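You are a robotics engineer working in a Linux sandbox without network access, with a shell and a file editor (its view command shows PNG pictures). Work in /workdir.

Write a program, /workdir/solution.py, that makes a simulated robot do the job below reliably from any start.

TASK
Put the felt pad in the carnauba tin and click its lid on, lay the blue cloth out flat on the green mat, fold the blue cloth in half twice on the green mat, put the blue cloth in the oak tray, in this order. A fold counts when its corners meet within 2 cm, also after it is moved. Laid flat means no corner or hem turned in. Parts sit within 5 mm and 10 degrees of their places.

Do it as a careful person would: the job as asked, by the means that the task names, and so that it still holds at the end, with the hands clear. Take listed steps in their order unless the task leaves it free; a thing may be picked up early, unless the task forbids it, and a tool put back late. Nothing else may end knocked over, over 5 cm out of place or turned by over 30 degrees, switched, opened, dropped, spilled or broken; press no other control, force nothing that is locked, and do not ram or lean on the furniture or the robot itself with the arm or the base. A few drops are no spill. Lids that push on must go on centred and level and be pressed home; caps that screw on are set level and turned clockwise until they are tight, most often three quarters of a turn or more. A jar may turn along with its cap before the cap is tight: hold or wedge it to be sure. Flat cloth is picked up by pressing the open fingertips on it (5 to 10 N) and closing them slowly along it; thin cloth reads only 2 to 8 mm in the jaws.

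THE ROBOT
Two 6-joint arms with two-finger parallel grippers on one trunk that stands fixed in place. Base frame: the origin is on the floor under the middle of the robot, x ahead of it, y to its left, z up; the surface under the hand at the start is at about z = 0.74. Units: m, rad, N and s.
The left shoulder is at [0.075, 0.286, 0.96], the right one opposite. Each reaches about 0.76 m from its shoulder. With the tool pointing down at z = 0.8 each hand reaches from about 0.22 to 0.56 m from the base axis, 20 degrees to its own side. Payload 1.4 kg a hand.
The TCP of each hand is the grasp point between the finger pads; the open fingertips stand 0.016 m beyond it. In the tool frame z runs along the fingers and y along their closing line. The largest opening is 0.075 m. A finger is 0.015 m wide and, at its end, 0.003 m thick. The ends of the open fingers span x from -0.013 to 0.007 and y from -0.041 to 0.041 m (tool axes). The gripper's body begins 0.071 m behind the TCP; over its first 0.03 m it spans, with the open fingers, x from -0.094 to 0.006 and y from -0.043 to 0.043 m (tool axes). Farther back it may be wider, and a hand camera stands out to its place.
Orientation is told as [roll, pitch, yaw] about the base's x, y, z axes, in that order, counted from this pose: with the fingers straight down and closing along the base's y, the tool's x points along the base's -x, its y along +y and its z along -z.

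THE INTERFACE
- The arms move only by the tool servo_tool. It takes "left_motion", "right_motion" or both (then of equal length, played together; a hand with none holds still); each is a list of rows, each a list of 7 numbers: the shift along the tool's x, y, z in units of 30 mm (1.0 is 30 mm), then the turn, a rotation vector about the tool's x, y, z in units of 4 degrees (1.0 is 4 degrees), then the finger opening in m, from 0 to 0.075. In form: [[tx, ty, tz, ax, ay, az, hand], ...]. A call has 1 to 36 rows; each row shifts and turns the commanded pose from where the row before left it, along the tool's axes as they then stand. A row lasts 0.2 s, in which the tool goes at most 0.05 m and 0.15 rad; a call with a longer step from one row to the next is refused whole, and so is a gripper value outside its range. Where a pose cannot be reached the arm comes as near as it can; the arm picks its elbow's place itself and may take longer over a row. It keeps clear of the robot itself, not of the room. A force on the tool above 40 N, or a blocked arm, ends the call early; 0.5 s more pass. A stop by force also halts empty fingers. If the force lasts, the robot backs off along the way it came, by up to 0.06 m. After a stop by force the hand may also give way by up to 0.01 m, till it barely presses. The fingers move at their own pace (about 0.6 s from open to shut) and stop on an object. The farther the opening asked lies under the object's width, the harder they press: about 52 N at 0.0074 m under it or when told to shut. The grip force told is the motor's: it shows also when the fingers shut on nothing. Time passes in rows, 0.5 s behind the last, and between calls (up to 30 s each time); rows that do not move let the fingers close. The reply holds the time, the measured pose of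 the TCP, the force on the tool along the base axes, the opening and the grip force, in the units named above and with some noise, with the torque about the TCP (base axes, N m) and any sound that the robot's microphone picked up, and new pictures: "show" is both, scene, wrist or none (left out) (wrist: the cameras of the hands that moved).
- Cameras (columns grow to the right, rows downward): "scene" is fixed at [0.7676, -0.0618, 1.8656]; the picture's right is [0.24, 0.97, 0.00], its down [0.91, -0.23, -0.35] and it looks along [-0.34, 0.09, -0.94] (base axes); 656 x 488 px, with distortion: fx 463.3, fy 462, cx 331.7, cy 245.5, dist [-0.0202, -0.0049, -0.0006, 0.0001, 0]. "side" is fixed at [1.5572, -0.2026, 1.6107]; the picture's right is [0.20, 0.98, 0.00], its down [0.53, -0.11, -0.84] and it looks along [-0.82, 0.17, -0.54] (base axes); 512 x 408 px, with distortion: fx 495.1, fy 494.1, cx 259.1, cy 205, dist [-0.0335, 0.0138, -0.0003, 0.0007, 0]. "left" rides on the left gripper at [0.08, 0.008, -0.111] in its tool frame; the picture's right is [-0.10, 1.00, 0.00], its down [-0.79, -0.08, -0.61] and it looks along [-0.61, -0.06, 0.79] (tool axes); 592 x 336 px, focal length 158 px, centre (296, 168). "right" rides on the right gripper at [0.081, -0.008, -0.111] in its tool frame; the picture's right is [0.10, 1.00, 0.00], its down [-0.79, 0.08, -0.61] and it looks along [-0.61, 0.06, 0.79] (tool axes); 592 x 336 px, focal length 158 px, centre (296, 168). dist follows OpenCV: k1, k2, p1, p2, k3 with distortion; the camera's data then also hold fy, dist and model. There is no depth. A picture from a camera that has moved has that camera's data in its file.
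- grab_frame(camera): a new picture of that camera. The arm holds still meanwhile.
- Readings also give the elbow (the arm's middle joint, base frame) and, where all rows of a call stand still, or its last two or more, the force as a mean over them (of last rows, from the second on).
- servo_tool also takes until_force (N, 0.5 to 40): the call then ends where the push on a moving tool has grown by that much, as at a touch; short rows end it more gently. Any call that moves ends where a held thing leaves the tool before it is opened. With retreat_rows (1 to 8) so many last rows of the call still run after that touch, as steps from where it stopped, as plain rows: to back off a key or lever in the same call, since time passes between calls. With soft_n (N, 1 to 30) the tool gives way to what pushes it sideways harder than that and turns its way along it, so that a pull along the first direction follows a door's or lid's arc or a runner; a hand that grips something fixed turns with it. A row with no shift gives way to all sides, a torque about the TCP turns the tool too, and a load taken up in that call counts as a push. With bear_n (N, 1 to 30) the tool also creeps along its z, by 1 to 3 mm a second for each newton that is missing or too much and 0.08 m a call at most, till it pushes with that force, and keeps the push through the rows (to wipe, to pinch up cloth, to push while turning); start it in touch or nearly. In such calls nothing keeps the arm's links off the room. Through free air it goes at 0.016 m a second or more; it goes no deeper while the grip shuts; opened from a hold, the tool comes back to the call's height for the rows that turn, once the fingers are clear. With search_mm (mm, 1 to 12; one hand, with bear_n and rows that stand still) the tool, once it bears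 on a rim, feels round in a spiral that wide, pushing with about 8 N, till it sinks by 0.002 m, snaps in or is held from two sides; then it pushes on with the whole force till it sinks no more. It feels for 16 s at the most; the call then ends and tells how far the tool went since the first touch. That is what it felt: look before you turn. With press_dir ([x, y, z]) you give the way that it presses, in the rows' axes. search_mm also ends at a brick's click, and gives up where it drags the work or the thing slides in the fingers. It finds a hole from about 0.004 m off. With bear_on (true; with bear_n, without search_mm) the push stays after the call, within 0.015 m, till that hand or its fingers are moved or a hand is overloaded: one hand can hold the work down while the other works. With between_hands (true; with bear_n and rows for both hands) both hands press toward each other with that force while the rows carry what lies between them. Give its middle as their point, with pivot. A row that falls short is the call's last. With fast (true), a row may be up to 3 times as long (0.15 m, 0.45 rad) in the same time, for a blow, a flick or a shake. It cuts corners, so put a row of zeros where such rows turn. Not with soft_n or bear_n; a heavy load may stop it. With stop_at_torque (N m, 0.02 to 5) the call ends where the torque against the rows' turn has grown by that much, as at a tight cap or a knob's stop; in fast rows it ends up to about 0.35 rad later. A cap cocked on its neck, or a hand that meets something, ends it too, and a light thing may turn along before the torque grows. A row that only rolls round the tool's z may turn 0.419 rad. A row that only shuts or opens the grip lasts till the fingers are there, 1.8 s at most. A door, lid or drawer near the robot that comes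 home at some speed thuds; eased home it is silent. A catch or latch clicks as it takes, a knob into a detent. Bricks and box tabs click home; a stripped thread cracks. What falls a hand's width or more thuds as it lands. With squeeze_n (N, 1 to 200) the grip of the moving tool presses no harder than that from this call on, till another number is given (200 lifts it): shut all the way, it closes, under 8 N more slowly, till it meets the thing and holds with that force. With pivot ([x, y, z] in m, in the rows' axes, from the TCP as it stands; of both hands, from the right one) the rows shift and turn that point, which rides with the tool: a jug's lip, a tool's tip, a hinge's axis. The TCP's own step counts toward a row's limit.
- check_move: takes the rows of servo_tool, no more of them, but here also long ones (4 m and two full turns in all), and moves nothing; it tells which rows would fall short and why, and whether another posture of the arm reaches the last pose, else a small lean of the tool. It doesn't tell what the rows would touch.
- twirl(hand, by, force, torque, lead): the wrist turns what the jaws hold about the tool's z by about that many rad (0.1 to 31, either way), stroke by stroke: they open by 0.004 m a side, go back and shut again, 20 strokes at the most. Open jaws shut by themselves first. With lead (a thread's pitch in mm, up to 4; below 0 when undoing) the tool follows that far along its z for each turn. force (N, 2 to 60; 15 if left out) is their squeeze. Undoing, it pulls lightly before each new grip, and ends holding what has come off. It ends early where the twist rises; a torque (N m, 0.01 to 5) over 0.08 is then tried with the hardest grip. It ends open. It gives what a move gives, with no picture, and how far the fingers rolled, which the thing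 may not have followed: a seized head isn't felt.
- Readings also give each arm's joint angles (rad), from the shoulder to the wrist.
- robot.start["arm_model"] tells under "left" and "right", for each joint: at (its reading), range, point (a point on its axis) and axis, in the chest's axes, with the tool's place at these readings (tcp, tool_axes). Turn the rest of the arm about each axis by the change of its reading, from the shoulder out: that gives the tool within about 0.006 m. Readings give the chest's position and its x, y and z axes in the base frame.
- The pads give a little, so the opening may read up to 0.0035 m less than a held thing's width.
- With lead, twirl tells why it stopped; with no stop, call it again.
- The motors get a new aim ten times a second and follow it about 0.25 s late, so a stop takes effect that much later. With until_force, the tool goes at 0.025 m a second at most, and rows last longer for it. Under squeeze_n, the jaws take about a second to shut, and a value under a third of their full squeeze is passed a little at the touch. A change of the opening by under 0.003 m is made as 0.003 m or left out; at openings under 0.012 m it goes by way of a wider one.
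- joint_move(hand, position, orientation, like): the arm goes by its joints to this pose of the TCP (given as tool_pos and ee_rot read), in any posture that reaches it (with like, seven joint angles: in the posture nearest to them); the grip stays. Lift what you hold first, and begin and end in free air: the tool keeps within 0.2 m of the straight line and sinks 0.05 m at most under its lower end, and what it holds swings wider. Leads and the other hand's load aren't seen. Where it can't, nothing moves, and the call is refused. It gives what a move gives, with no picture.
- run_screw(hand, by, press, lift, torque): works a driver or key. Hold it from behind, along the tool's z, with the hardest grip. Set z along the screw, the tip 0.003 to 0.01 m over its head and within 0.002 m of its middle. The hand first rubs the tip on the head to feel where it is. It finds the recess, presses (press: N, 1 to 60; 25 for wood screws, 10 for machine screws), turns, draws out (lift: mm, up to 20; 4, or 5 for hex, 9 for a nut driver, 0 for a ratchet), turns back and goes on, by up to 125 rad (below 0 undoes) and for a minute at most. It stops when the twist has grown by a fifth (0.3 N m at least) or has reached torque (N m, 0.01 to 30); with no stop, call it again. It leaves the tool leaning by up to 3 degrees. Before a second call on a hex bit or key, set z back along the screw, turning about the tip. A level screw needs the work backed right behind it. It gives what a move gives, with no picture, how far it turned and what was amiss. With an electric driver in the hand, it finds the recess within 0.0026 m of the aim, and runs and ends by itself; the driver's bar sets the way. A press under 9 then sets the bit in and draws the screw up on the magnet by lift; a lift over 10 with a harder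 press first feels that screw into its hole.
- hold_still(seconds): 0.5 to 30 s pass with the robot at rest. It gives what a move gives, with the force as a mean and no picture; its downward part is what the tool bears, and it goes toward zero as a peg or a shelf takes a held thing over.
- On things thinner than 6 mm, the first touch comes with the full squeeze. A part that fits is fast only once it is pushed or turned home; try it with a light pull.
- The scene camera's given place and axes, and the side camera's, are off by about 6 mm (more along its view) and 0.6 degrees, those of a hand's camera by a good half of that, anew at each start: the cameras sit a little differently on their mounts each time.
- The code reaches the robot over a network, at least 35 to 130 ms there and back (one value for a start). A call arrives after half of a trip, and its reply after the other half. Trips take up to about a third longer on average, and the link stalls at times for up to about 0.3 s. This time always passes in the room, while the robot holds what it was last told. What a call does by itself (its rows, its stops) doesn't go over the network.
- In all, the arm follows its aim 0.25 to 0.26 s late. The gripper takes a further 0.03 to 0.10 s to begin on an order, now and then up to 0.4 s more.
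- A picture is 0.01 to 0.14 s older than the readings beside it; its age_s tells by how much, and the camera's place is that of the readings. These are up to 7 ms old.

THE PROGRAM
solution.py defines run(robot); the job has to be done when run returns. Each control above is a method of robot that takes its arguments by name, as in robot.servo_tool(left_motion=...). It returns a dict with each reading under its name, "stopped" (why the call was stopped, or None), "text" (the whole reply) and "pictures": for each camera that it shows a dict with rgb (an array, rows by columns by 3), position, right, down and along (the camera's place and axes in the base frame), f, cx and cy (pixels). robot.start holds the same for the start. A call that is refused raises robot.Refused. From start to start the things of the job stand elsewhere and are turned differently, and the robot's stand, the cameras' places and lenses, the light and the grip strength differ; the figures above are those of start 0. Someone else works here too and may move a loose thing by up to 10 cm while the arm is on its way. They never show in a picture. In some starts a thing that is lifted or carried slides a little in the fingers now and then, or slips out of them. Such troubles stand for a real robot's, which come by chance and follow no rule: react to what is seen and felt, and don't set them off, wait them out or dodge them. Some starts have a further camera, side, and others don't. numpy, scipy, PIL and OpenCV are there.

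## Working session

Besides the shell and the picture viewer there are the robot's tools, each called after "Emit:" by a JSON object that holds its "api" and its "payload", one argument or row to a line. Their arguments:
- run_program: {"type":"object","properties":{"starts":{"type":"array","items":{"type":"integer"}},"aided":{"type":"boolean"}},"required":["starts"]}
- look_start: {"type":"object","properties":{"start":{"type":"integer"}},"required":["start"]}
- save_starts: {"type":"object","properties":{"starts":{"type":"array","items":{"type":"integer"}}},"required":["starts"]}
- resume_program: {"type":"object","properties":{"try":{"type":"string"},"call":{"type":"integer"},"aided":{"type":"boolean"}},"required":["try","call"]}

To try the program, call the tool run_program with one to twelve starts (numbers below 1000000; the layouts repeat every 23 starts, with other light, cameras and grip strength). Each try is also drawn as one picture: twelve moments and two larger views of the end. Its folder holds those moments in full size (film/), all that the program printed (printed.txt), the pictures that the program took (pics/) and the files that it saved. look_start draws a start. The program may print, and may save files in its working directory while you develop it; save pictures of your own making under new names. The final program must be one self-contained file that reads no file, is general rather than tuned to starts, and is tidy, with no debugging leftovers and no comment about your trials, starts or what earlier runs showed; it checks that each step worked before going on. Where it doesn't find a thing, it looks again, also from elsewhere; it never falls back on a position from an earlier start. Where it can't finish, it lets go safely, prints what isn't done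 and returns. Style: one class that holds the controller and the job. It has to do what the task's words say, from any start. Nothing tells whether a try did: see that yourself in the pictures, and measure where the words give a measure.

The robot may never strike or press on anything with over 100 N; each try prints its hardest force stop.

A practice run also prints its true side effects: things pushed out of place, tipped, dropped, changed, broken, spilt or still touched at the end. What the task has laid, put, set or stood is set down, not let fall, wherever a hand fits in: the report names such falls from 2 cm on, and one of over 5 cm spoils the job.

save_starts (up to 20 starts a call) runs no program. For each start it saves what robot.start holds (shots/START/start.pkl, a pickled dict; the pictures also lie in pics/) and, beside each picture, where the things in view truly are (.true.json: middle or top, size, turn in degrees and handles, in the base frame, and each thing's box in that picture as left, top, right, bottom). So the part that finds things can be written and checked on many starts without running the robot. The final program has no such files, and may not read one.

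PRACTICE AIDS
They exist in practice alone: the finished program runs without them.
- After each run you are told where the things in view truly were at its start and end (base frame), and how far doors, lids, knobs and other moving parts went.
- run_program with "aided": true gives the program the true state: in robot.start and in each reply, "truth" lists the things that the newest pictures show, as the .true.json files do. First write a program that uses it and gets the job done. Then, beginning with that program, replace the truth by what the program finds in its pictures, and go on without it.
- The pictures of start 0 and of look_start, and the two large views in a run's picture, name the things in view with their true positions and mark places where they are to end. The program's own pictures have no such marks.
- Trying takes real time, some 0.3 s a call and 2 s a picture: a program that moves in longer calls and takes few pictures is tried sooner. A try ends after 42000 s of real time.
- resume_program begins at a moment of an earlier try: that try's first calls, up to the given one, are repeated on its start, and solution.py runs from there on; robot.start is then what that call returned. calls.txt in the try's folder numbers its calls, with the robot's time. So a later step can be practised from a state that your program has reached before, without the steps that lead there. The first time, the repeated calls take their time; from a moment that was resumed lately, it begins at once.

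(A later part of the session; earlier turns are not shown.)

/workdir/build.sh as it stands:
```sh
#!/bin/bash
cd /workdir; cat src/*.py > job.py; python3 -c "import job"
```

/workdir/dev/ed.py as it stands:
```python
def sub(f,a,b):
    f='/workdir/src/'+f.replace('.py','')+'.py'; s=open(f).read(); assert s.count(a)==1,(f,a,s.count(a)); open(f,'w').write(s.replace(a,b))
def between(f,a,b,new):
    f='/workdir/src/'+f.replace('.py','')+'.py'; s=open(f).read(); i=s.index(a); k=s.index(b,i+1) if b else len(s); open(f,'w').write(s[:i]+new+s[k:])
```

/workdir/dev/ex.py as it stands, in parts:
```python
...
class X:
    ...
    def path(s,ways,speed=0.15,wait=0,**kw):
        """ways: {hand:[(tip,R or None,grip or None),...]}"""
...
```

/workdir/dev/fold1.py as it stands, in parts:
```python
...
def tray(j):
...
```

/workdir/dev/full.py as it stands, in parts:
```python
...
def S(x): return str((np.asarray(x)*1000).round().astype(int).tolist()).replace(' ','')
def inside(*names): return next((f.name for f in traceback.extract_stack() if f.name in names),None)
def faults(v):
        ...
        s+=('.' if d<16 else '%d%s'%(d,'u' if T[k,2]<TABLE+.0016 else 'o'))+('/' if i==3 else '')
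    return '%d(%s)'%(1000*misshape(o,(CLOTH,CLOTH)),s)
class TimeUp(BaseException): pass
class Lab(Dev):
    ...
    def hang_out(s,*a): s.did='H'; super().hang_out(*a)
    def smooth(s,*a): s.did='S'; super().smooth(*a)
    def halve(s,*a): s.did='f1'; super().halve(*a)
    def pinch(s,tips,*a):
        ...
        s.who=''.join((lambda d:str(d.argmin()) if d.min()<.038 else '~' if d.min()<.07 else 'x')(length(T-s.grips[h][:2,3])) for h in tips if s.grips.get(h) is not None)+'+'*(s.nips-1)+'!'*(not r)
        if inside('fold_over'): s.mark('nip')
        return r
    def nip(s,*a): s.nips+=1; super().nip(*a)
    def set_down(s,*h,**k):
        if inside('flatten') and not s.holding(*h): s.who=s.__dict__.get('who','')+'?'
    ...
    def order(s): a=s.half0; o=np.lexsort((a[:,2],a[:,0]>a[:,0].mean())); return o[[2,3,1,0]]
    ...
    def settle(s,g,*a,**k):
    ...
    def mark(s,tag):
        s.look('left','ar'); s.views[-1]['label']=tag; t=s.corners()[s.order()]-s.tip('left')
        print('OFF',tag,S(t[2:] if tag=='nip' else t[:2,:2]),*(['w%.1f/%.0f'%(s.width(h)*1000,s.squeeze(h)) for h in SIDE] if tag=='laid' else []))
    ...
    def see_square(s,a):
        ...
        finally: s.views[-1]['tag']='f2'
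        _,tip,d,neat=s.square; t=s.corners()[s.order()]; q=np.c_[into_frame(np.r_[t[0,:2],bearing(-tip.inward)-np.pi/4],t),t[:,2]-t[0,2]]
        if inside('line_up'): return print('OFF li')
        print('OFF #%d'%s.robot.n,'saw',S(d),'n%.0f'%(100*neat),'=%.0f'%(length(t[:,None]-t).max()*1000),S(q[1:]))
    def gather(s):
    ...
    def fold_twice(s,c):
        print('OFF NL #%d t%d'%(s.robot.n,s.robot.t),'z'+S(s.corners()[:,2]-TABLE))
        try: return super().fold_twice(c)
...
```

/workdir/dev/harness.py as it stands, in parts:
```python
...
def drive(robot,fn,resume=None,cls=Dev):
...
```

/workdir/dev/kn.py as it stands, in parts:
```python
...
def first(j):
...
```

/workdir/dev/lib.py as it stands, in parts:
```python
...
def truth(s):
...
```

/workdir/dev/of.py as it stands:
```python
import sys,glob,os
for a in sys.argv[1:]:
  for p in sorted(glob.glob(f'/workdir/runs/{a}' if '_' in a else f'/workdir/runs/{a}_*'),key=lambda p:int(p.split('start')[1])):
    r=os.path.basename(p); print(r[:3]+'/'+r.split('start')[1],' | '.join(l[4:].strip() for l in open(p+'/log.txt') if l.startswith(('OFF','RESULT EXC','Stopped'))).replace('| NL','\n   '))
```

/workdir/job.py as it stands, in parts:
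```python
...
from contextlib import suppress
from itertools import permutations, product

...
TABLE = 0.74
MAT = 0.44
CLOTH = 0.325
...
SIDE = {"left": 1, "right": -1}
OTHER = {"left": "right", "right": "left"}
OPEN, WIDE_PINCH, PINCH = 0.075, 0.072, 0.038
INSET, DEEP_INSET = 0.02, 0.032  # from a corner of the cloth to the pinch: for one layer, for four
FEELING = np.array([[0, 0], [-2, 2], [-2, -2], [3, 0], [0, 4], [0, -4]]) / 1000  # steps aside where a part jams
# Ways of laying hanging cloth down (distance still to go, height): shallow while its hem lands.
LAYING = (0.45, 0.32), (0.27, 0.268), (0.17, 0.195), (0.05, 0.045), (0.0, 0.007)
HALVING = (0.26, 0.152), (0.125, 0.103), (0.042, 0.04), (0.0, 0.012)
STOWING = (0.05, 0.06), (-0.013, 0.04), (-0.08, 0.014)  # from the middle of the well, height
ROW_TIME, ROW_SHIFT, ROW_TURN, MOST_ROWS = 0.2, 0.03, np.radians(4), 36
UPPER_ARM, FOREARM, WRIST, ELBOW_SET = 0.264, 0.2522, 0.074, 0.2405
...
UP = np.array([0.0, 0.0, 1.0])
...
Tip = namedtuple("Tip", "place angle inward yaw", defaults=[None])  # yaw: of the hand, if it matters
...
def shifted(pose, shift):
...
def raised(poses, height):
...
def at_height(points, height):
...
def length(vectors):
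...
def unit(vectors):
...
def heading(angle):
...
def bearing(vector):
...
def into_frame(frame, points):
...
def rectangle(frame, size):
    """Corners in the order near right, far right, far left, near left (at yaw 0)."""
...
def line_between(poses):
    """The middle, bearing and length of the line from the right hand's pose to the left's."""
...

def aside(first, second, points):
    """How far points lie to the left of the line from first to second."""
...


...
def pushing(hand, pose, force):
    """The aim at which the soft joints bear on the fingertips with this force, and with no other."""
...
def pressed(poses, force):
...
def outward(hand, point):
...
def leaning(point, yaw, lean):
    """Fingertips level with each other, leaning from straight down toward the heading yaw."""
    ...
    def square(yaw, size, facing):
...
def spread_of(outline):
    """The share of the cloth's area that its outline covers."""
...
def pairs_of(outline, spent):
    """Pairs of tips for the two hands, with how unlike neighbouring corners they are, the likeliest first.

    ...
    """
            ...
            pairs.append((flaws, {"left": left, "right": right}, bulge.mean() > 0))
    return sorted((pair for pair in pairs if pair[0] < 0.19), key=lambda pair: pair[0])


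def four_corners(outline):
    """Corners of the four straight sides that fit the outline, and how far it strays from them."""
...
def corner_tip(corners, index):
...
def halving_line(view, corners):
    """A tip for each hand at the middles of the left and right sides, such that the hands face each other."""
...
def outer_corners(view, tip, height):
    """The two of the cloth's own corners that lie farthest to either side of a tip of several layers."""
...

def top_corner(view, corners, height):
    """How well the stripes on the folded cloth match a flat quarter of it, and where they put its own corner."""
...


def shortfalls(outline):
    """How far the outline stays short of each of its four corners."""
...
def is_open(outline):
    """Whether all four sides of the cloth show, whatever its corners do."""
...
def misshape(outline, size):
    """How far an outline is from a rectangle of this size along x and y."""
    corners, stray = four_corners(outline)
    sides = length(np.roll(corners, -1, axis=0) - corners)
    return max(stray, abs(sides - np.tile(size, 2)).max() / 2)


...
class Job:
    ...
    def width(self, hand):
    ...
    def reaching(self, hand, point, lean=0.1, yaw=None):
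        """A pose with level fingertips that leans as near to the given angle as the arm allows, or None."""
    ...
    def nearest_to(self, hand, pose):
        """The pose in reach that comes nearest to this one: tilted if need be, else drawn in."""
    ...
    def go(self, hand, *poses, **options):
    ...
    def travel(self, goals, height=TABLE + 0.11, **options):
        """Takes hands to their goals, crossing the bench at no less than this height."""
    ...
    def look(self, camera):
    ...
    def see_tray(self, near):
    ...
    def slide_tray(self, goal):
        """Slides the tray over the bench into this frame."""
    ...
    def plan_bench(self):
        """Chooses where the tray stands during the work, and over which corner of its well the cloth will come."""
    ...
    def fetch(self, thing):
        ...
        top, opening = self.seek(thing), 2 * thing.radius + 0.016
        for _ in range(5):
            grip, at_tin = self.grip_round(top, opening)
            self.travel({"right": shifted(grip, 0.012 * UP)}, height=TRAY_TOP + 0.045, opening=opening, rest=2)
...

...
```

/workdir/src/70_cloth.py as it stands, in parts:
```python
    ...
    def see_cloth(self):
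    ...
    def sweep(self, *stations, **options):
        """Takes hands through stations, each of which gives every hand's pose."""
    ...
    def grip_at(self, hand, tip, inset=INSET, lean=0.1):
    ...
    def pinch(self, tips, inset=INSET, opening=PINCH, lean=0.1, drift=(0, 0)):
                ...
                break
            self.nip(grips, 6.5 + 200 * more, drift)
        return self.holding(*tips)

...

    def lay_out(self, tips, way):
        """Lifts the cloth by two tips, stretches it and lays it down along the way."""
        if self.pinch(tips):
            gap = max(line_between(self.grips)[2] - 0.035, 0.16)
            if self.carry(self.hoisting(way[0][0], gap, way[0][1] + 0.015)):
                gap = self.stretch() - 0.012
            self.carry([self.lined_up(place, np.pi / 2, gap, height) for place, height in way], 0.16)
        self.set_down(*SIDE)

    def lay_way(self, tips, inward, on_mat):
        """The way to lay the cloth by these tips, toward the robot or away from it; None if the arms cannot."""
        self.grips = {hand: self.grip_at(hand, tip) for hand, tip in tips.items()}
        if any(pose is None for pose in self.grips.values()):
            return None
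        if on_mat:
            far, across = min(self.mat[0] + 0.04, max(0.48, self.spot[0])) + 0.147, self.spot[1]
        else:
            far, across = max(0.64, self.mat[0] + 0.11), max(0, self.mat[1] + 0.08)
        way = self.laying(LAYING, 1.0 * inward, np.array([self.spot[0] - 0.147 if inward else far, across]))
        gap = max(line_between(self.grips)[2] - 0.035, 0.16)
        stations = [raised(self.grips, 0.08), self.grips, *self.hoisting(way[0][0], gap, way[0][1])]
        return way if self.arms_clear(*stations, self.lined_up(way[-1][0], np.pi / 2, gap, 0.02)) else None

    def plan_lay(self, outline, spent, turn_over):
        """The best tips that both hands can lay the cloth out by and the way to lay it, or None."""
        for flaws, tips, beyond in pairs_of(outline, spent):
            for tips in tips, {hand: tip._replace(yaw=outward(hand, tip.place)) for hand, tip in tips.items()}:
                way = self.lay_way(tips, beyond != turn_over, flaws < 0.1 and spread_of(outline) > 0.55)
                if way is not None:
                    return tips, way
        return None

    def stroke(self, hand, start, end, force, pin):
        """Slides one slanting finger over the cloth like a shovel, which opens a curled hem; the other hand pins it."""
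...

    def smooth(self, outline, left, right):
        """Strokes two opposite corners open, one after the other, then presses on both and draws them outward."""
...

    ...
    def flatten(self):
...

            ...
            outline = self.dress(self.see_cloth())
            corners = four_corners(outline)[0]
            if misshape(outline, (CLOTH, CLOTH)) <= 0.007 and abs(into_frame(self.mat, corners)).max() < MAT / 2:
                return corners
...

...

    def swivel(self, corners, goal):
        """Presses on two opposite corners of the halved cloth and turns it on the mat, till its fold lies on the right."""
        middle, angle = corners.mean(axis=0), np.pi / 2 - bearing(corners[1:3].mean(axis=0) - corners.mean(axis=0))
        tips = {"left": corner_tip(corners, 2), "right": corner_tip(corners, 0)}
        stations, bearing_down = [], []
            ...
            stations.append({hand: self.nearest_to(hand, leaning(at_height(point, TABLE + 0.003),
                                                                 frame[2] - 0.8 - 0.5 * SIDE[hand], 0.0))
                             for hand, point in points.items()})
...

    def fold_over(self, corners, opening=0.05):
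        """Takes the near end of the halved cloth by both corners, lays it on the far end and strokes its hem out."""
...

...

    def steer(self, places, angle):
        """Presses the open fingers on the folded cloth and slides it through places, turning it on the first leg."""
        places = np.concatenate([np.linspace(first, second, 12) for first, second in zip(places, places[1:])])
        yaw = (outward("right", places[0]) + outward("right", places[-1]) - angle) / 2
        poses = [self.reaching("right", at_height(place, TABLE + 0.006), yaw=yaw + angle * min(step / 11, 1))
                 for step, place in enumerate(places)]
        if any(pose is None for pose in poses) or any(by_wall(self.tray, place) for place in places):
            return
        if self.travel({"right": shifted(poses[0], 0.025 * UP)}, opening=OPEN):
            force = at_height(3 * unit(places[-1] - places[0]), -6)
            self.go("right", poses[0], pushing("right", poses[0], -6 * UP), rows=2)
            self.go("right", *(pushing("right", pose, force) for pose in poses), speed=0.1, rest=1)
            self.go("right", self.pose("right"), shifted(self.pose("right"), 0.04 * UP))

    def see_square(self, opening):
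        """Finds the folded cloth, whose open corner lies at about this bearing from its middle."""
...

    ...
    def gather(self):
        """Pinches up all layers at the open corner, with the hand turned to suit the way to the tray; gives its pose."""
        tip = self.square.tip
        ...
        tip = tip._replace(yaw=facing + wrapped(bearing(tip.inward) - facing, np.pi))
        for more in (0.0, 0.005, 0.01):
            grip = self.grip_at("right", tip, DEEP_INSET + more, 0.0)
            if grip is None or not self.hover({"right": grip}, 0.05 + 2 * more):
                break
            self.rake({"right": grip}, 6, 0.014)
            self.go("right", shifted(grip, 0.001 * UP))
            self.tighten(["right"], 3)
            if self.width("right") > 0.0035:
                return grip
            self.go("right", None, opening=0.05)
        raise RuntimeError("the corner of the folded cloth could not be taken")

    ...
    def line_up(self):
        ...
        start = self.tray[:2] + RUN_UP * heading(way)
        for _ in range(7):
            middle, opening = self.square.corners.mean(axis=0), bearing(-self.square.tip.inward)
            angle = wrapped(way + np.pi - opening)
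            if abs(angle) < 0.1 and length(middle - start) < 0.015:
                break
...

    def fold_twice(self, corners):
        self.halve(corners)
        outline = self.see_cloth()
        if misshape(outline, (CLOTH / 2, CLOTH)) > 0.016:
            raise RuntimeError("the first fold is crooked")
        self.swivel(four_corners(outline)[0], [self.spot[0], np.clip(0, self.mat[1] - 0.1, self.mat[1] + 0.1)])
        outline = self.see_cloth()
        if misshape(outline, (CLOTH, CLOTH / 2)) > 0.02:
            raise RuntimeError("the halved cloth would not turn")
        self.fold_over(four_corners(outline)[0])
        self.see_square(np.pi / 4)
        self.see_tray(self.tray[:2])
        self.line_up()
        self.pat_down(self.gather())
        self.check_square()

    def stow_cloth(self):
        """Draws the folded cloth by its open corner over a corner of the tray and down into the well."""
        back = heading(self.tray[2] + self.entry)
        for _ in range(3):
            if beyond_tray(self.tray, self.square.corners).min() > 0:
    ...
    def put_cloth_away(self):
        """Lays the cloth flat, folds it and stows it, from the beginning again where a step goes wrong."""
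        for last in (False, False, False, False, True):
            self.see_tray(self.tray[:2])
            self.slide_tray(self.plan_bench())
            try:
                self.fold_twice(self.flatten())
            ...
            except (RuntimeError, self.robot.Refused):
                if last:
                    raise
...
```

Emit:
{"api": "resume_program", "payload": {
  "try": "167_start21",
  "call": 240,
  "aided": true
}}

```text
start 21: the program ran to its end; ended at 488 s after 40 calls; force stops 0; side effects: none; picture: runs/170_start21/film.png
truly, at the start (base frame, m): felt pad middle [0.504, -0.333, 0.757], turned -21.0 degrees; carnauba tin lid middle [0.517, -0.482, 0.765], turned -111.0 degrees; blue cloth middle [0.523, 0.199, 0.757], its own corners [[0.497, 0.255, 0.741], [0.431, 0.195, 0.761], [0.625, 0.15, 0.743], [0.619, 0.284, 0.741]], 26% lying open; green mat top [0.52, -0.08, 0.74], turned -90.0 degrees; oak tray top [0.531, -0.32, 0.748], turned -21.0 degrees; carnauba wax tin middle [0.428, -0.448, 0.769], turned -21.0 degrees; oak tray middle [0.516, -0.359, 0.756], turned -21.0 degrees
truly, at the end (base frame, m): carnauba tin lid middle [0.43, -0.527, 0.787], turned -54.0 degrees; blue cloth middle [0.536, -0.399, 0.753], its own corners [[0.581, -0.497, 0.75], [0.588, -0.499, 0.749], [0.579, -0.505, 0.757], [0.578, -0.49, 0.76]], 26% lying open; green mat top [0.52, -0.08, 0.74], turned -90.0 degrees; oak tray top [0.532, -0.399, 0.748], turned -21.0 degrees; carnauba wax tin middle [0.43, -0.527, 0.769], turned -21.0 degrees; oak tray middle [0.517, -0.438, 0.756], turned -21.0 degrees
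 real 267 cpu 2
```

```bash
cd /workdir && python dev/of.py 170 | tr '|' '\n'; python dev/gv.py 'ar|f2' 9 200 170_start21
```

```text
170/21 #241 saw 35 n89 =24 [[-1,1,1],[17,-9,12],[3,-5,11]] 
 li 
 li 
 li 
 #260 saw 38 n61 =33 [[-1,0,2],[18,-11,11],[9,-30,11]] 
 STOW #260 
 hover [[28,10,1],[27,10,3],[33,-10,12],[14,-18,12]] w75.0/0 
 shut [[24,-2,16],[24,2,19],[28,-3,28],[7,-3,34]] w6.6/10 
 towed [[23,-4,32],[22,-1,35],[24,-7,44],[3,-8,47]] w6.5/10 
 #280 saw 9 n72 =17 [[-1,7,-1],[8,1,7],[-6,-5,10]] 
 DONE t487
```

View /workdir/view/m.png

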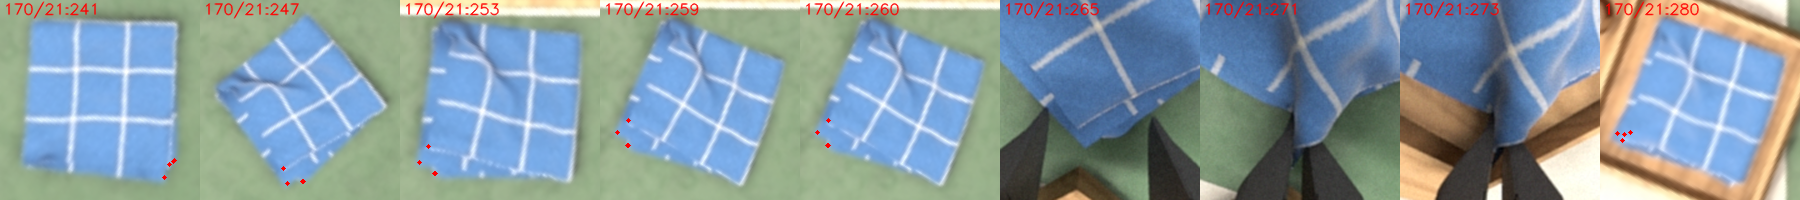

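```bash
cd /workdir/dev && cat > e.py <<'E'
from ed import *
old=open('/workdir/src_old_167/70_cloth.py').read()
between('70_cloth','    def steer(','    def see_square(','''    def steer(self, places, angle):
        """Presses the open fingers on the folded cloth and slides it through places, turning it on the first leg."""
        places = np.concatenate([np.linspace(first, second, 16) for first, second in zip(places, places[1:])])
        yaw = (outward("right", places[0]) + outward("right", places[-1]) - angle) / 2
        poses = [self.reaching("right", at_height(place, TABLE + 0.006), yaw=yaw + angle * min(step / 15, 1))
                 for step, place in enumerate(places)]
        if any(pose is None for pose in poses):
            return
        if self.travel({"right": shifted(poses[0], 0.03 * UP)}, opening=OPEN):
            self.go("right", poses[0], pushing("right", poses[0], -6 * UP), rows=2)
            self.go("right", *(pushing("right", pose, -6 * UP) for pose in poses), speed=0.1, rest=1)
            self.go("right", shifted(self.pose("right"), 0.04 * UP))

''')
sub('70_cloth','''        for _ in range(7):
            middle, opening''','''        for _ in range(5):
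            middle, opening''')
sub('70_cloth','abs(angle) < 0.1 and length(middle - start) < 0.015','abs(angle) < 0.12 and length(middle - start) < 0.024')
between('70_cloth','        for more in (0.0, 0.005, 0.01):\n            grip = self.grip_at("right"','        raise RuntimeError("the corner of the folded','''        for more in (0.0, 0.005, 0.01):
            grip = self.grip_at("right", tip, DEEP_INSET + more, 0.0)
            if grip is None or not self.hover({"right": grip}, OPEN):
                break
            self.rake({"right": grip}, 5, 0.014)
            self.go("right", shifted(grip, 0.001 * UP))
            self.tighten(["right"], 10)
            if self.width("right") > 0.003:
                return grip
            self.go("right", None, opening=0.05)
''')
sub('70_cloth','"""Pinches up all layers at the open corner, with the hand turned to suit the way to the tray; gives its pose."""','"""Shuts the fingers on all layers of the open corner, from beside it; gives the hand\'s pose."""')
sub('10_head','0.02, 0.032  #','0.02, 0.03  #')
sub('10_head','(-0.08, 0.014)','(-0.085, 0.014)')
sub('10_head','(0.45, 0.32), (0.27, 0.268), (0.17, 0.195), (0.05, 0.045), (0.0, 0.007)','(0.45, 0.32), (0.3, 0.268), (0.195, 0.19), (0.065, 0.045), (0.0, 0.007)')
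sub('10_head','ROW_TIME,','''HEMS = (0, 1), (2, 1), (2, 3), (3, 0)  # the corners for the left and the right hand at the right, far, left, near hem
ROW_TIME,''')
sub('10_head','OPEN, WIDE_PINCH, PINCH = 0.075, 0.072, 0.038','OPEN, WIDE_PINCH, END_PINCH, PINCH = 0.075, 0.072, 0.05, 0.038')
# pinch force
sub('70_cloth','self.nip(grips, 6.5 + 200 * more, drift)','self.nip(grips, max(6.5, 140 * opening) + 200 * more, drift)')
# lays
between('70_cloth','    def lay_out(','    def stroke(','''    def lay_out(self, tips, way):
        """Lifts the cloth by two tips, stretches it and lays it down along the way, clear of the tray."""
        if self.pinch(tips):
            gap = max(line_between(self.grips)[2] - 0.035, 0.16)
            if self.carry(self.hoisting(way[0][0], gap, way[0][1] + 0.015)):
                gap = self.stretch() - 0.008
            spare = [0, max(0, gap - 0.3) / 2]
            self.carry([self.lined_up(place + spare, np.pi / 2, gap, height) for place, height in way], 0.16)
        self.set_down(*SIDE)

    def lay_way(self, tips, inward):
        """The way to lay the cloth by these tips, toward the robot or away from it; None if the arms cannot."""
        self.grips = {hand: self.grip_at(hand, tip) for hand, tip in tips.items()}
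        if any(pose is None for pose in self.grips.values()):
            return None
        end = self.spot[0] - 0.155 if inward else max(0.66, self.spot[0] + 0.147)
        way = self.laying(LAYING, 1.0 * inward, np.array([end, self.spot[1]]))
        gap = max(line_between(self.grips)[2] - 0.035, 0.16)
        stations = [raised(self.grips, 0.08), self.grips, *self.hoisting(way[0][0], gap, way[0][1])]
        return way if self.arms_clear(*stations, self.lined_up(way[-1][0], np.pi / 2, gap, 0.02)) else None

    def plan_lay(self, outline, spent, turn_over):
        """The best tips that both hands can lay the cloth out by and the way to lay it, or None."""
        for tips, beyond in pairs_of(outline, spent):
            abreast = bearing(tips["left"].place - tips["right"].place) - np.pi / 2
            for tips in tips, {hand: tip._replace(yaw=abreast) for hand, tip in tips.items()}:
                way = self.lay_way(tips, beyond != turn_over)
                if way is not None:
                    return tips, way
        return None

''')
sub('42_cloth_vision','''    return sorted((pair for pair in pairs if pair[0] < 0.19), key=lambda pair: pair[0])''','''    limit = 0.3 if spread_of(outline) > 0.6 else 0.19
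    return [(tips, beyond) for flaws, tips, beyond in sorted(pairs, key=lambda pair: pair[0]) if flaws < limit]''')
sub('42_cloth_vision','Pairs of tips for the two hands, with how unlike neighbouring corners they are, the likeliest first.','Pairs of tips for the two hands, first those that are most like neighbouring corners.')
between('70_cloth','    def smooth(','    def swivel(','''    def open_corner(self, outline, index):
        """Strokes a blunt corner outward, with the opposite corner pinned."""
        corners, short = four_corners(outline)[0], shortfalls(outline)
        hand = "right" if index < 2 else "left"
        tip, opposite = corner_tip(corners, index), corner_tip(corners, index - 2)
        grips = {hand: self.grip_at(hand, tip),
                 OTHER[hand]: self.grip_at(OTHER[hand], opposite, 2 * short[index - 2] + 0.08)}
        if all(pose is not None for pose in grips.values()) and self.travel(raised(grips, 0.04)):
            ends = tip.place + np.outer([2 * short[index] + 0.025, -0.012], tip.inward)
            self.stroke(hand, *at_height(ends, TABLE + 0.003), 1.5, grips[OTHER[hand]])

    def pull_hem(self, corners, hem, shifts):
        """Presses on both ends of a hem, draws them apart and slides them on by the shifts."""
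        ends = [tip.place + 0.036 * tip.inward for tip in (corner_tip(corners, index) for index in hem)]
        apart = at_height(unit(ends[0] - ends[1]), 0)
        stations = [{hand: self.nearest_to(hand, leaning(at_height(place, TABLE + 0.001), outward(hand, place), 0.2))
                     for hand, place in zip(SIDE, ends + part * shifts)} for part in np.linspace(0, 1, 6)]
        above = raised(stations[0], 0.025)
        if self.arms_clear(raised(above, 0.08), stations[0], stations[-1]) and self.travel(above, opening=0.0):
            self.settle(above, within=0.004, tries=1)
            self.sweep(stations[0], pressed(stations[0], 5), rows=2)
            self.sweep(*({hand: pushing(hand, shifted(pose, 0.01 * SIDE[hand] * apart), 4 * SIDE[hand] * apart - 5 * UP)
                          for hand, pose in station.items()} for station in stations), speed=0.08)
            self.sweep(raised({hand: self.pose(hand) for hand in SIDE}, 0.04))

    def dress(self, outline):
        """Opens the spread cloth's blunt corners, then draws its hems straight and to their places; gives its outline."""
        stroked, pulled = np.ones(4), np.zeros(4)
        while is_open(outline):
            corners, short = four_corners(outline)[0], shortfalls(outline)
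            if short.max() > 0.01:
                index = short.argmax()
                if short[index] > stroked[index] - 0.004:
                    break
                stroked[index] = short[index]
                self.open_corner(outline, index)
            else:
                normals = heading(np.pi / 2 * np.arange(-1, 3))[:, None]
                misses = (rectangle(np.r_[self.spot, 0], CLOTH) - corners)[np.array(HEMS)]
                shifts = np.maximum((misses * normals).sum(axis=2, keepdims=True), 0) * normals
                needs = CLOTH - side_lengths(corners) + 0.2 * length(shifts).max(axis=1) - 0.008 * pulled ** 2
                index = needs.argmax()
                if needs[index] < 0.008:
                    break
                pulled[index] += 1
                self.pull_hem(corners, HEMS[index], shifts[index])
            outline = self.see_cloth()
        return outline

    def flatten(self):
        """Lays the cloth out again and again, by the best corners that show, until it lies flat on the mat.

        A corner that stroking does not open is turned under: then the next lay turns the cloth over.
        """
        outline, spent, tries = self.see_cloth(), [], 0
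        for attempt in range(40):
            turn_over = is_open(outline) and shortfalls(outline).max() > 0.012
            if is_open(outline):
                spent = [four_corners(outline)[0][shortfalls(outline).argmax()]]
            worth_laying = tries < 12 if spread_of(outline) > 0.6 else attempt and tries < 4
            plan = self.plan_lay(outline, spent, turn_over) if worth_laying else None
            if plan is None:
                self.hang_out(outline, spent)
                spent, tries = [self.tip("left")[:2]], 0
            else:
                self.lay_out(*plan)
                spent, tries = [self.tip(hand)[:2] for hand in SIDE], tries + 1
            outline = self.dress(self.see_cloth())
            corners = four_corners(outline)[0]
            if misshape(outline, (CLOTH, CLOTH)) <= 0.0075 and abs(into_frame(self.mat, corners)).max() < MAT / 2:
                return corners
        raise RuntimeError("the cloth would not lie flat")

    def pinch_middles(self, corners):
        """Pinches up the middles of the left and right hems, anew where one finger drew in more than the other."""
        grips = {hand: self.grip_at(hand, tip, 0.018) for hand, tip in halving_line(self.scene, corners).items()}
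        if any(pose is None for pose in grips.values()) or not self.hover(grips, WIDE_PINCH):
            return False
        views = {hand: self.look(hand) for hand in SIDE}
        tips = {hand: halving_line(view, corners)[hand] for hand, view in views.items()}
        offsets = {hand: tips[hand].place - between_corners(view, corners, hand) for hand, view in views.items()}
        for _ in range(3):
            if not self.pinch(tips, 0.018, WIDE_PINCH):
                return False
            for hand, tip in list(tips.items()):
                middle = between_corners(self.look(hand), corners, hand) + offsets[hand]
                along = heading(tip.yaw + np.pi / 2)
                tips[hand] = tip._replace(place=tip.place + (middle - tip.place) @ along * along)
                if not 0.0055 < abs((middle - self.tip(hand)[:2]) @ along) < 0.025:
                    del tips[hand]
        return True

    def halve(self, corners):
        """Lifts the cloth by its middle line, so that the halves hang together, and lays them down."""
        if self.pinch_middles(corners):
            middle, _, gap = line_between(self.grips)
            way = self.laying(HALVING, 1.0, np.array([max(0.37, self.mat[0] - 0.17), middle[1]]))
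            if self.carry(self.hoisting(way[0][0], gap + 0.004, way[0][1] + 0.025)):
                self.carry([self.lined_up(place, np.pi / 2, gap + 0.004, height, 0.7) for place, height in way], 0.12)
        self.set_down(*SIDE, opening=0.024)

''')
sub('42_cloth_vision','''def top_corner(''','''def between_corners(view, corners, hand):
    """The place halfway between the two corners on a hand's side, as its camera shows them."""
    tips = [corner_tip(corners, index) for index in ((2, 3) if hand == "left" else (0, 1))]
    return np.mean([outer_corners(view, tip, TABLE + 0.003) for tip in tips], axis=(0, 1))


def top_corner(''')
sub('20_geom','''def aside(''','''def side_lengths(corners):
    return length(np.roll(corners, -1, axis=0) - corners)


def aside(''')
sub('42_cloth_vision','''    corners = four_corners(outline)[0]
    return spread_of(outline) > 0.78 and abs(length(np.roll(corners, 1, axis=0) - corners) - CLOTH).max() < 0.05''','''    return spread_of(outline) > 0.78 and abs(side_lengths(four_corners(outline)[0]) - CLOTH).max() < 0.05''')
sub('42_cloth_vision','''    sides = length(np.roll(corners, -1, axis=0) - corners)
    return max(stray, abs(sides - np.tile(size, 2)).max() / 2)''','''    return max(stray, abs(side_lengths(corners) - np.tile(size, 2)).max() / 2)''')
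# mirrored swivel
sub('70_cloth','''"""Presses on two opposite corners of the halved cloth and turns it on the mat, till its fold lies on the right."""
        middle, angle = corners.mean(axis=0), np.pi / 2 - bearing(corners[1:3].mean(axis=0) - corners.mean(axis=0))
        tips = {"left": corner_tip(corners, 2), "right": corner_tip(corners, 0)}''','''"""Presses on two opposite corners of the halved cloth and turns it on the mat till its fold is on the left."""
        middle, angle = corners.mean(axis=0), -np.pi / 2 - bearing(corners[1:3].mean(axis=0) - corners.mean(axis=0))
        tips = {"left": corner_tip(corners, 3), "right": corner_tip(corners, 1)}''')
sub('70_cloth','frame[2] - 0.8 - 0.5','frame[2] + 0.8 - 0.5')
between('70_cloth','    def fold_over(','    def steer(','''    def astride(self, ends, along, back, height, lean=0.45):
        """A station for hands that face each other over the sides of the halved cloth, so far back from its ends."""
        station = {}
        for (hand, side), end in zip(SIDE.items(), ends):
            yaw = bearing(along) - side * np.pi / 2
            point = at_height(end - back * along + 0.016 * heading(yaw), TABLE + height)
            station[hand] = self.nearest_to(hand, leaning(point, yaw, lean))
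        return station

    def fold_over(self, corners):
        """Takes the near end of the halved cloth by both corners, lays it on the far end and strokes its hem out."""
        along = unit(corners[1] + corners[2] - corners[0] - corners[3])

        def tips_at(places):
            yaws = bearing(along) + np.array([-np.pi, np.pi]) / 2
            return {hand: Tip(place + (END_PINCH / 2 - 0.005) * along, np.pi, heading(yaw), yaw)
                    for hand, place, yaw in zip(SIDE, places, yaws)}

        def close_up(*indices):
            return [outer_corners(self.look(hand), corner_tip(corners, index), TABLE + 0.004).mean(axis=0)
                    for hand, index in zip(SIDE, indices)]

        grips = {hand: self.grip_at(hand, tip, 0.018, 0.45) for hand, tip in tips_at(corners[[3, 0]]).items()}
        if any(pose is None for pose in grips.values()) or not self.hover(grips, END_PINCH):
            raise RuntimeError("the end of the cloth is out of reach")
        way = [self.astride(corners[[2, 1]], along, *step) for step in ((0.26, 0.05), (0.21, 0.07), (0.15, 0.07))]
        if not (self.pinch(tips_at(close_up(3, 0)), 0.018, END_PINCH, 0.45, along) and self.carry(way, 0.1)):
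            raise RuntimeError("the end of the cloth would not stay in the fingers")
        station = partial(self.astride, close_up(2, 1), along)
        self.carry([station(END_PINCH + 0.012, 0.035), station(END_PINCH, 0.018)], 0.1)
        self.settle(station(END_PINCH, 0.018), 0.002, 2)
        self.sweep(dict.fromkeys(SIDE), opening=END_PINCH + 0.006, rows=3)
        self.sweep(station(END_PINCH, 0.06))
        for back, force in ((0.075, 0), (0.115, 1.5)):
            self.stroke_hem(station, back, force)
            self.see_square(-np.pi / 4)
            if self.square.neat > 0.78:
                break

    def stroke_hem(self, station, back, force):
        """Strokes the upper hem of the folded cloth out from so far back, first on its closed side."""
        aloof = {hand: shifted(pose, [0, 0.03 * SIDE[hand], 0]) for hand, pose in station(END_PINCH, 0.06).items()}
        self.travel(aloof, height=TABLE + 0.06)
        for hand, other in OTHER.items():
            start, end = (station(far, 0.007)[hand][:3, 3] for far in (back, -0.012))
            self.stroke(hand, start, end, force, station(0.1, 0.004, 0.65)[other])

''')
sub('10_head','from itertools','from functools import partial\nfrom itertools')
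between('70_cloth','    def fold_twice(','    def stow_cloth(','''    def fold_twice(self, corners):
        self.halve(corners)
        outline = self.see_cloth()
        if misshape(outline, (CLOTH / 2, CLOTH)) > 0.011:
            raise RuntimeError("the first fold is crooked")
        self.swivel(four_corners(outline)[0], [self.spot[0], np.clip(0, self.mat[1] - 0.1, self.mat[1] + 0.1)])
        outline = self.see_cloth()
        if misshape(outline, (CLOTH, CLOTH / 2)) > 0.011:
            raise RuntimeError("the halved cloth would not turn")
        self.fold_over(four_corners(outline)[0])
        self.check_square()

''')
sub('70_cloth','''        back = heading(self.tray[2] + self.entry)
        for _ in range(3):''','''        self.see_tray(self.tray[:2])
        back = heading(self.tray[2] + self.entry)
        for _ in range(3):''')
sub('70_cloth','''        for last in (False, False, False, False, True):
            self.see_tray(self.tray[:2])
            self.slide_tray(self.plan_bench())
''','''        self.see_tray(self.tray[:2])
        self.slide_tray(self.plan_bench())
        for rounds_left in range(5, -1, -1):
''')
sub('70_cloth','if last:','if not rounds_left:')
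E
python e.py; cd ..; ./build.sh; python -c "import job"; python - <<'E'
s=open('/workdir/dev/full.py').read()
s=s.replace("    def smooth(s,*a): s.did='S'; super().smooth(*a)\n","    def open_corner(s,*a): s.did='S'; super().open_corner(*a)\n    def pull_hem(s,c,h,*a):\n        s.did='P'; n=s.robot.n; super().pull_hem(c,h,*a); s.who='RFLN'[HEMS.index(h)]+'!'*(s.robot.n<n+3)\n")
s=s.replace("        if inside('fold_over'): s.mark('nip')\n","""        if inside('fold_over'): s.mark('nip')
        if inside('halve') and tips:
            t=s.corners(); t=t[np.argsort(-t[:,1])]; print('OFF mid',*[h[0]+S((t[2*i:2*i+2,:2].mean(0)-s.tip(h)[:2])@heading(line_between(s.grips)[1]-np.pi/2)) for i,h in enumerate(SIDE) if h in tips])
""")
s=s.replace("s.look('left','ar'); s.views[-1]['label']=tag; t=s.corners()[s.order()]-s.tip('left')","s.look('right','ar'); s.views[-1]['label']=tag; t=s.corners()[s.order()]-s.tip('right')")
s=s.replace("q=np.c_[into_frame(np.r_[t[0,:2],bearing(-tip.inward)-np.pi/4],t),","q=np.c_[into_frame(np.r_[t[0,:2],bearing(-tip.inward)-np.pi/4],t)[:,::-1],")
s=s.replace("'n%.0f'%(100*neat),","'n%.0f'%(100*neat),'s'+S(side_lengths(s.square.corners)[[3,0]]-CLOTH/2),")
s=s.replace("return '%d(%s)'%(1000*misshape(o,(CLOTH,CLOTH)),s)","return ('%d(%s)'%(1000*misshape(o,(CLOTH,CLOTH)),s)).replace('(../..)','')")
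s=s.replace("'z'+S(s.corners()[:,2]-TABLE))","'z'+S(s.corners()[:,2]-TABLE),s.robot.truth['blue cloth']['lies_open'])")
open('/workdir/dev/full.py','w').write(s)
E
cat > solution.py <<'E'
import sys; sys.path.insert(0,'/workdir/dev')
from full import *
def exp(j):
    c=four_corners(j.see_cloth())[0]
    for h in HEMS:
        j.pull_hem(c,h,np.zeros((2,2))); c=four_corners(j.see_cloth())[0]; print('OFF',S(side_lengths(c)-CLOTH))
    j.fold_twice(four_corners(j.dress(j.see_cloth()))[0])
def run(robot): drive(robot,exp,resume=('167_start21',143),cls=Once)
E
```

```text
(no output)
```

Emit:
{"api": "resume_program", "payload": {
  "try": "167_start21",
  "call": 143,
  "aided": true
}}

```text
start 21: the program ran to its end; ended at 405 s after 108 calls; force stops 0; side effects: polishing cloth is still touched; picture: runs/171_start21/film.png
truly, at the start (base frame, m): felt pad middle [0.504, -0.333, 0.757], turned -21.0 degrees; carnauba tin lid middle [0.517, -0.482, 0.765], turned -111.0 degrees; blue cloth middle [0.523, 0.199, 0.757], its own corners [[0.497, 0.255, 0.741], [0.431, 0.195, 0.761], [0.625, 0.15, 0.743], [0.619, 0.284, 0.741]], 26% lying open; green mat top [0.52, -0.08, 0.74], turned -90.0 degrees; oak tray top [0.531, -0.32, 0.748], turned -21.0 degrees; carnauba wax tin middle [0.428, -0.448, 0.769], turned -21.0 degrees; oak tray middle [0.516, -0.359, 0.756], turned -21.0 degrees
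truly, at the end (base frame, m): felt pad middle [0.432, -0.527, 0.777], turned -39.0 degrees; carnauba tin lid middle [0.43, -0.527, 0.787], turned -54.0 degrees; blue cloth middle [0.474, -0.016, 0.75], its own corners [[0.411, -0.185, 0.75], [0.529, -0.184, 0.741], [0.604, 0.13, 0.742], [0.337, 0.131, 0.741]], 64% lying open; green mat top [0.52, -0.08, 0.74], turned -90.0 degrees; oak tray top [0.532, -0.399, 0.748], turned -21.0 degrees; oak tray middle [0.517, -0.438, 0.756], turned -21.0 degrees; carnauba wax tin middle [0.43, -0.527, 0.769], turned -21.0 degrees
EXC RuntimeError('the corner of the cloth was not found') real 312 cpu 4
```

```bash
cd /workdir && python dev/of.py 171; python dev/gv.py 'see_cloth|P|S|f1|sw|f2' 9 200 171_start21
```

```text
171/21 S11(../20u.) | RP11(../20u.) | [-19,1,-9,-23] | FP10(../20u.) | [-17,2,-11,-21] | L!P10(../20u.) | [-17,2,-11,-21] | NP7(../18u.) | [-9,-5,-5,-7] | S11 | S11 | R!P11 | NP11 | FP8 | RP8 | NP5 
    #216 t359 z[9,1,2,2] 0.95 | mid l1 r1 | mid r-15 | mid r-15 | the corner of the cloth was not found | LT EXC RuntimeError('the corner of the cloth was not found')
```

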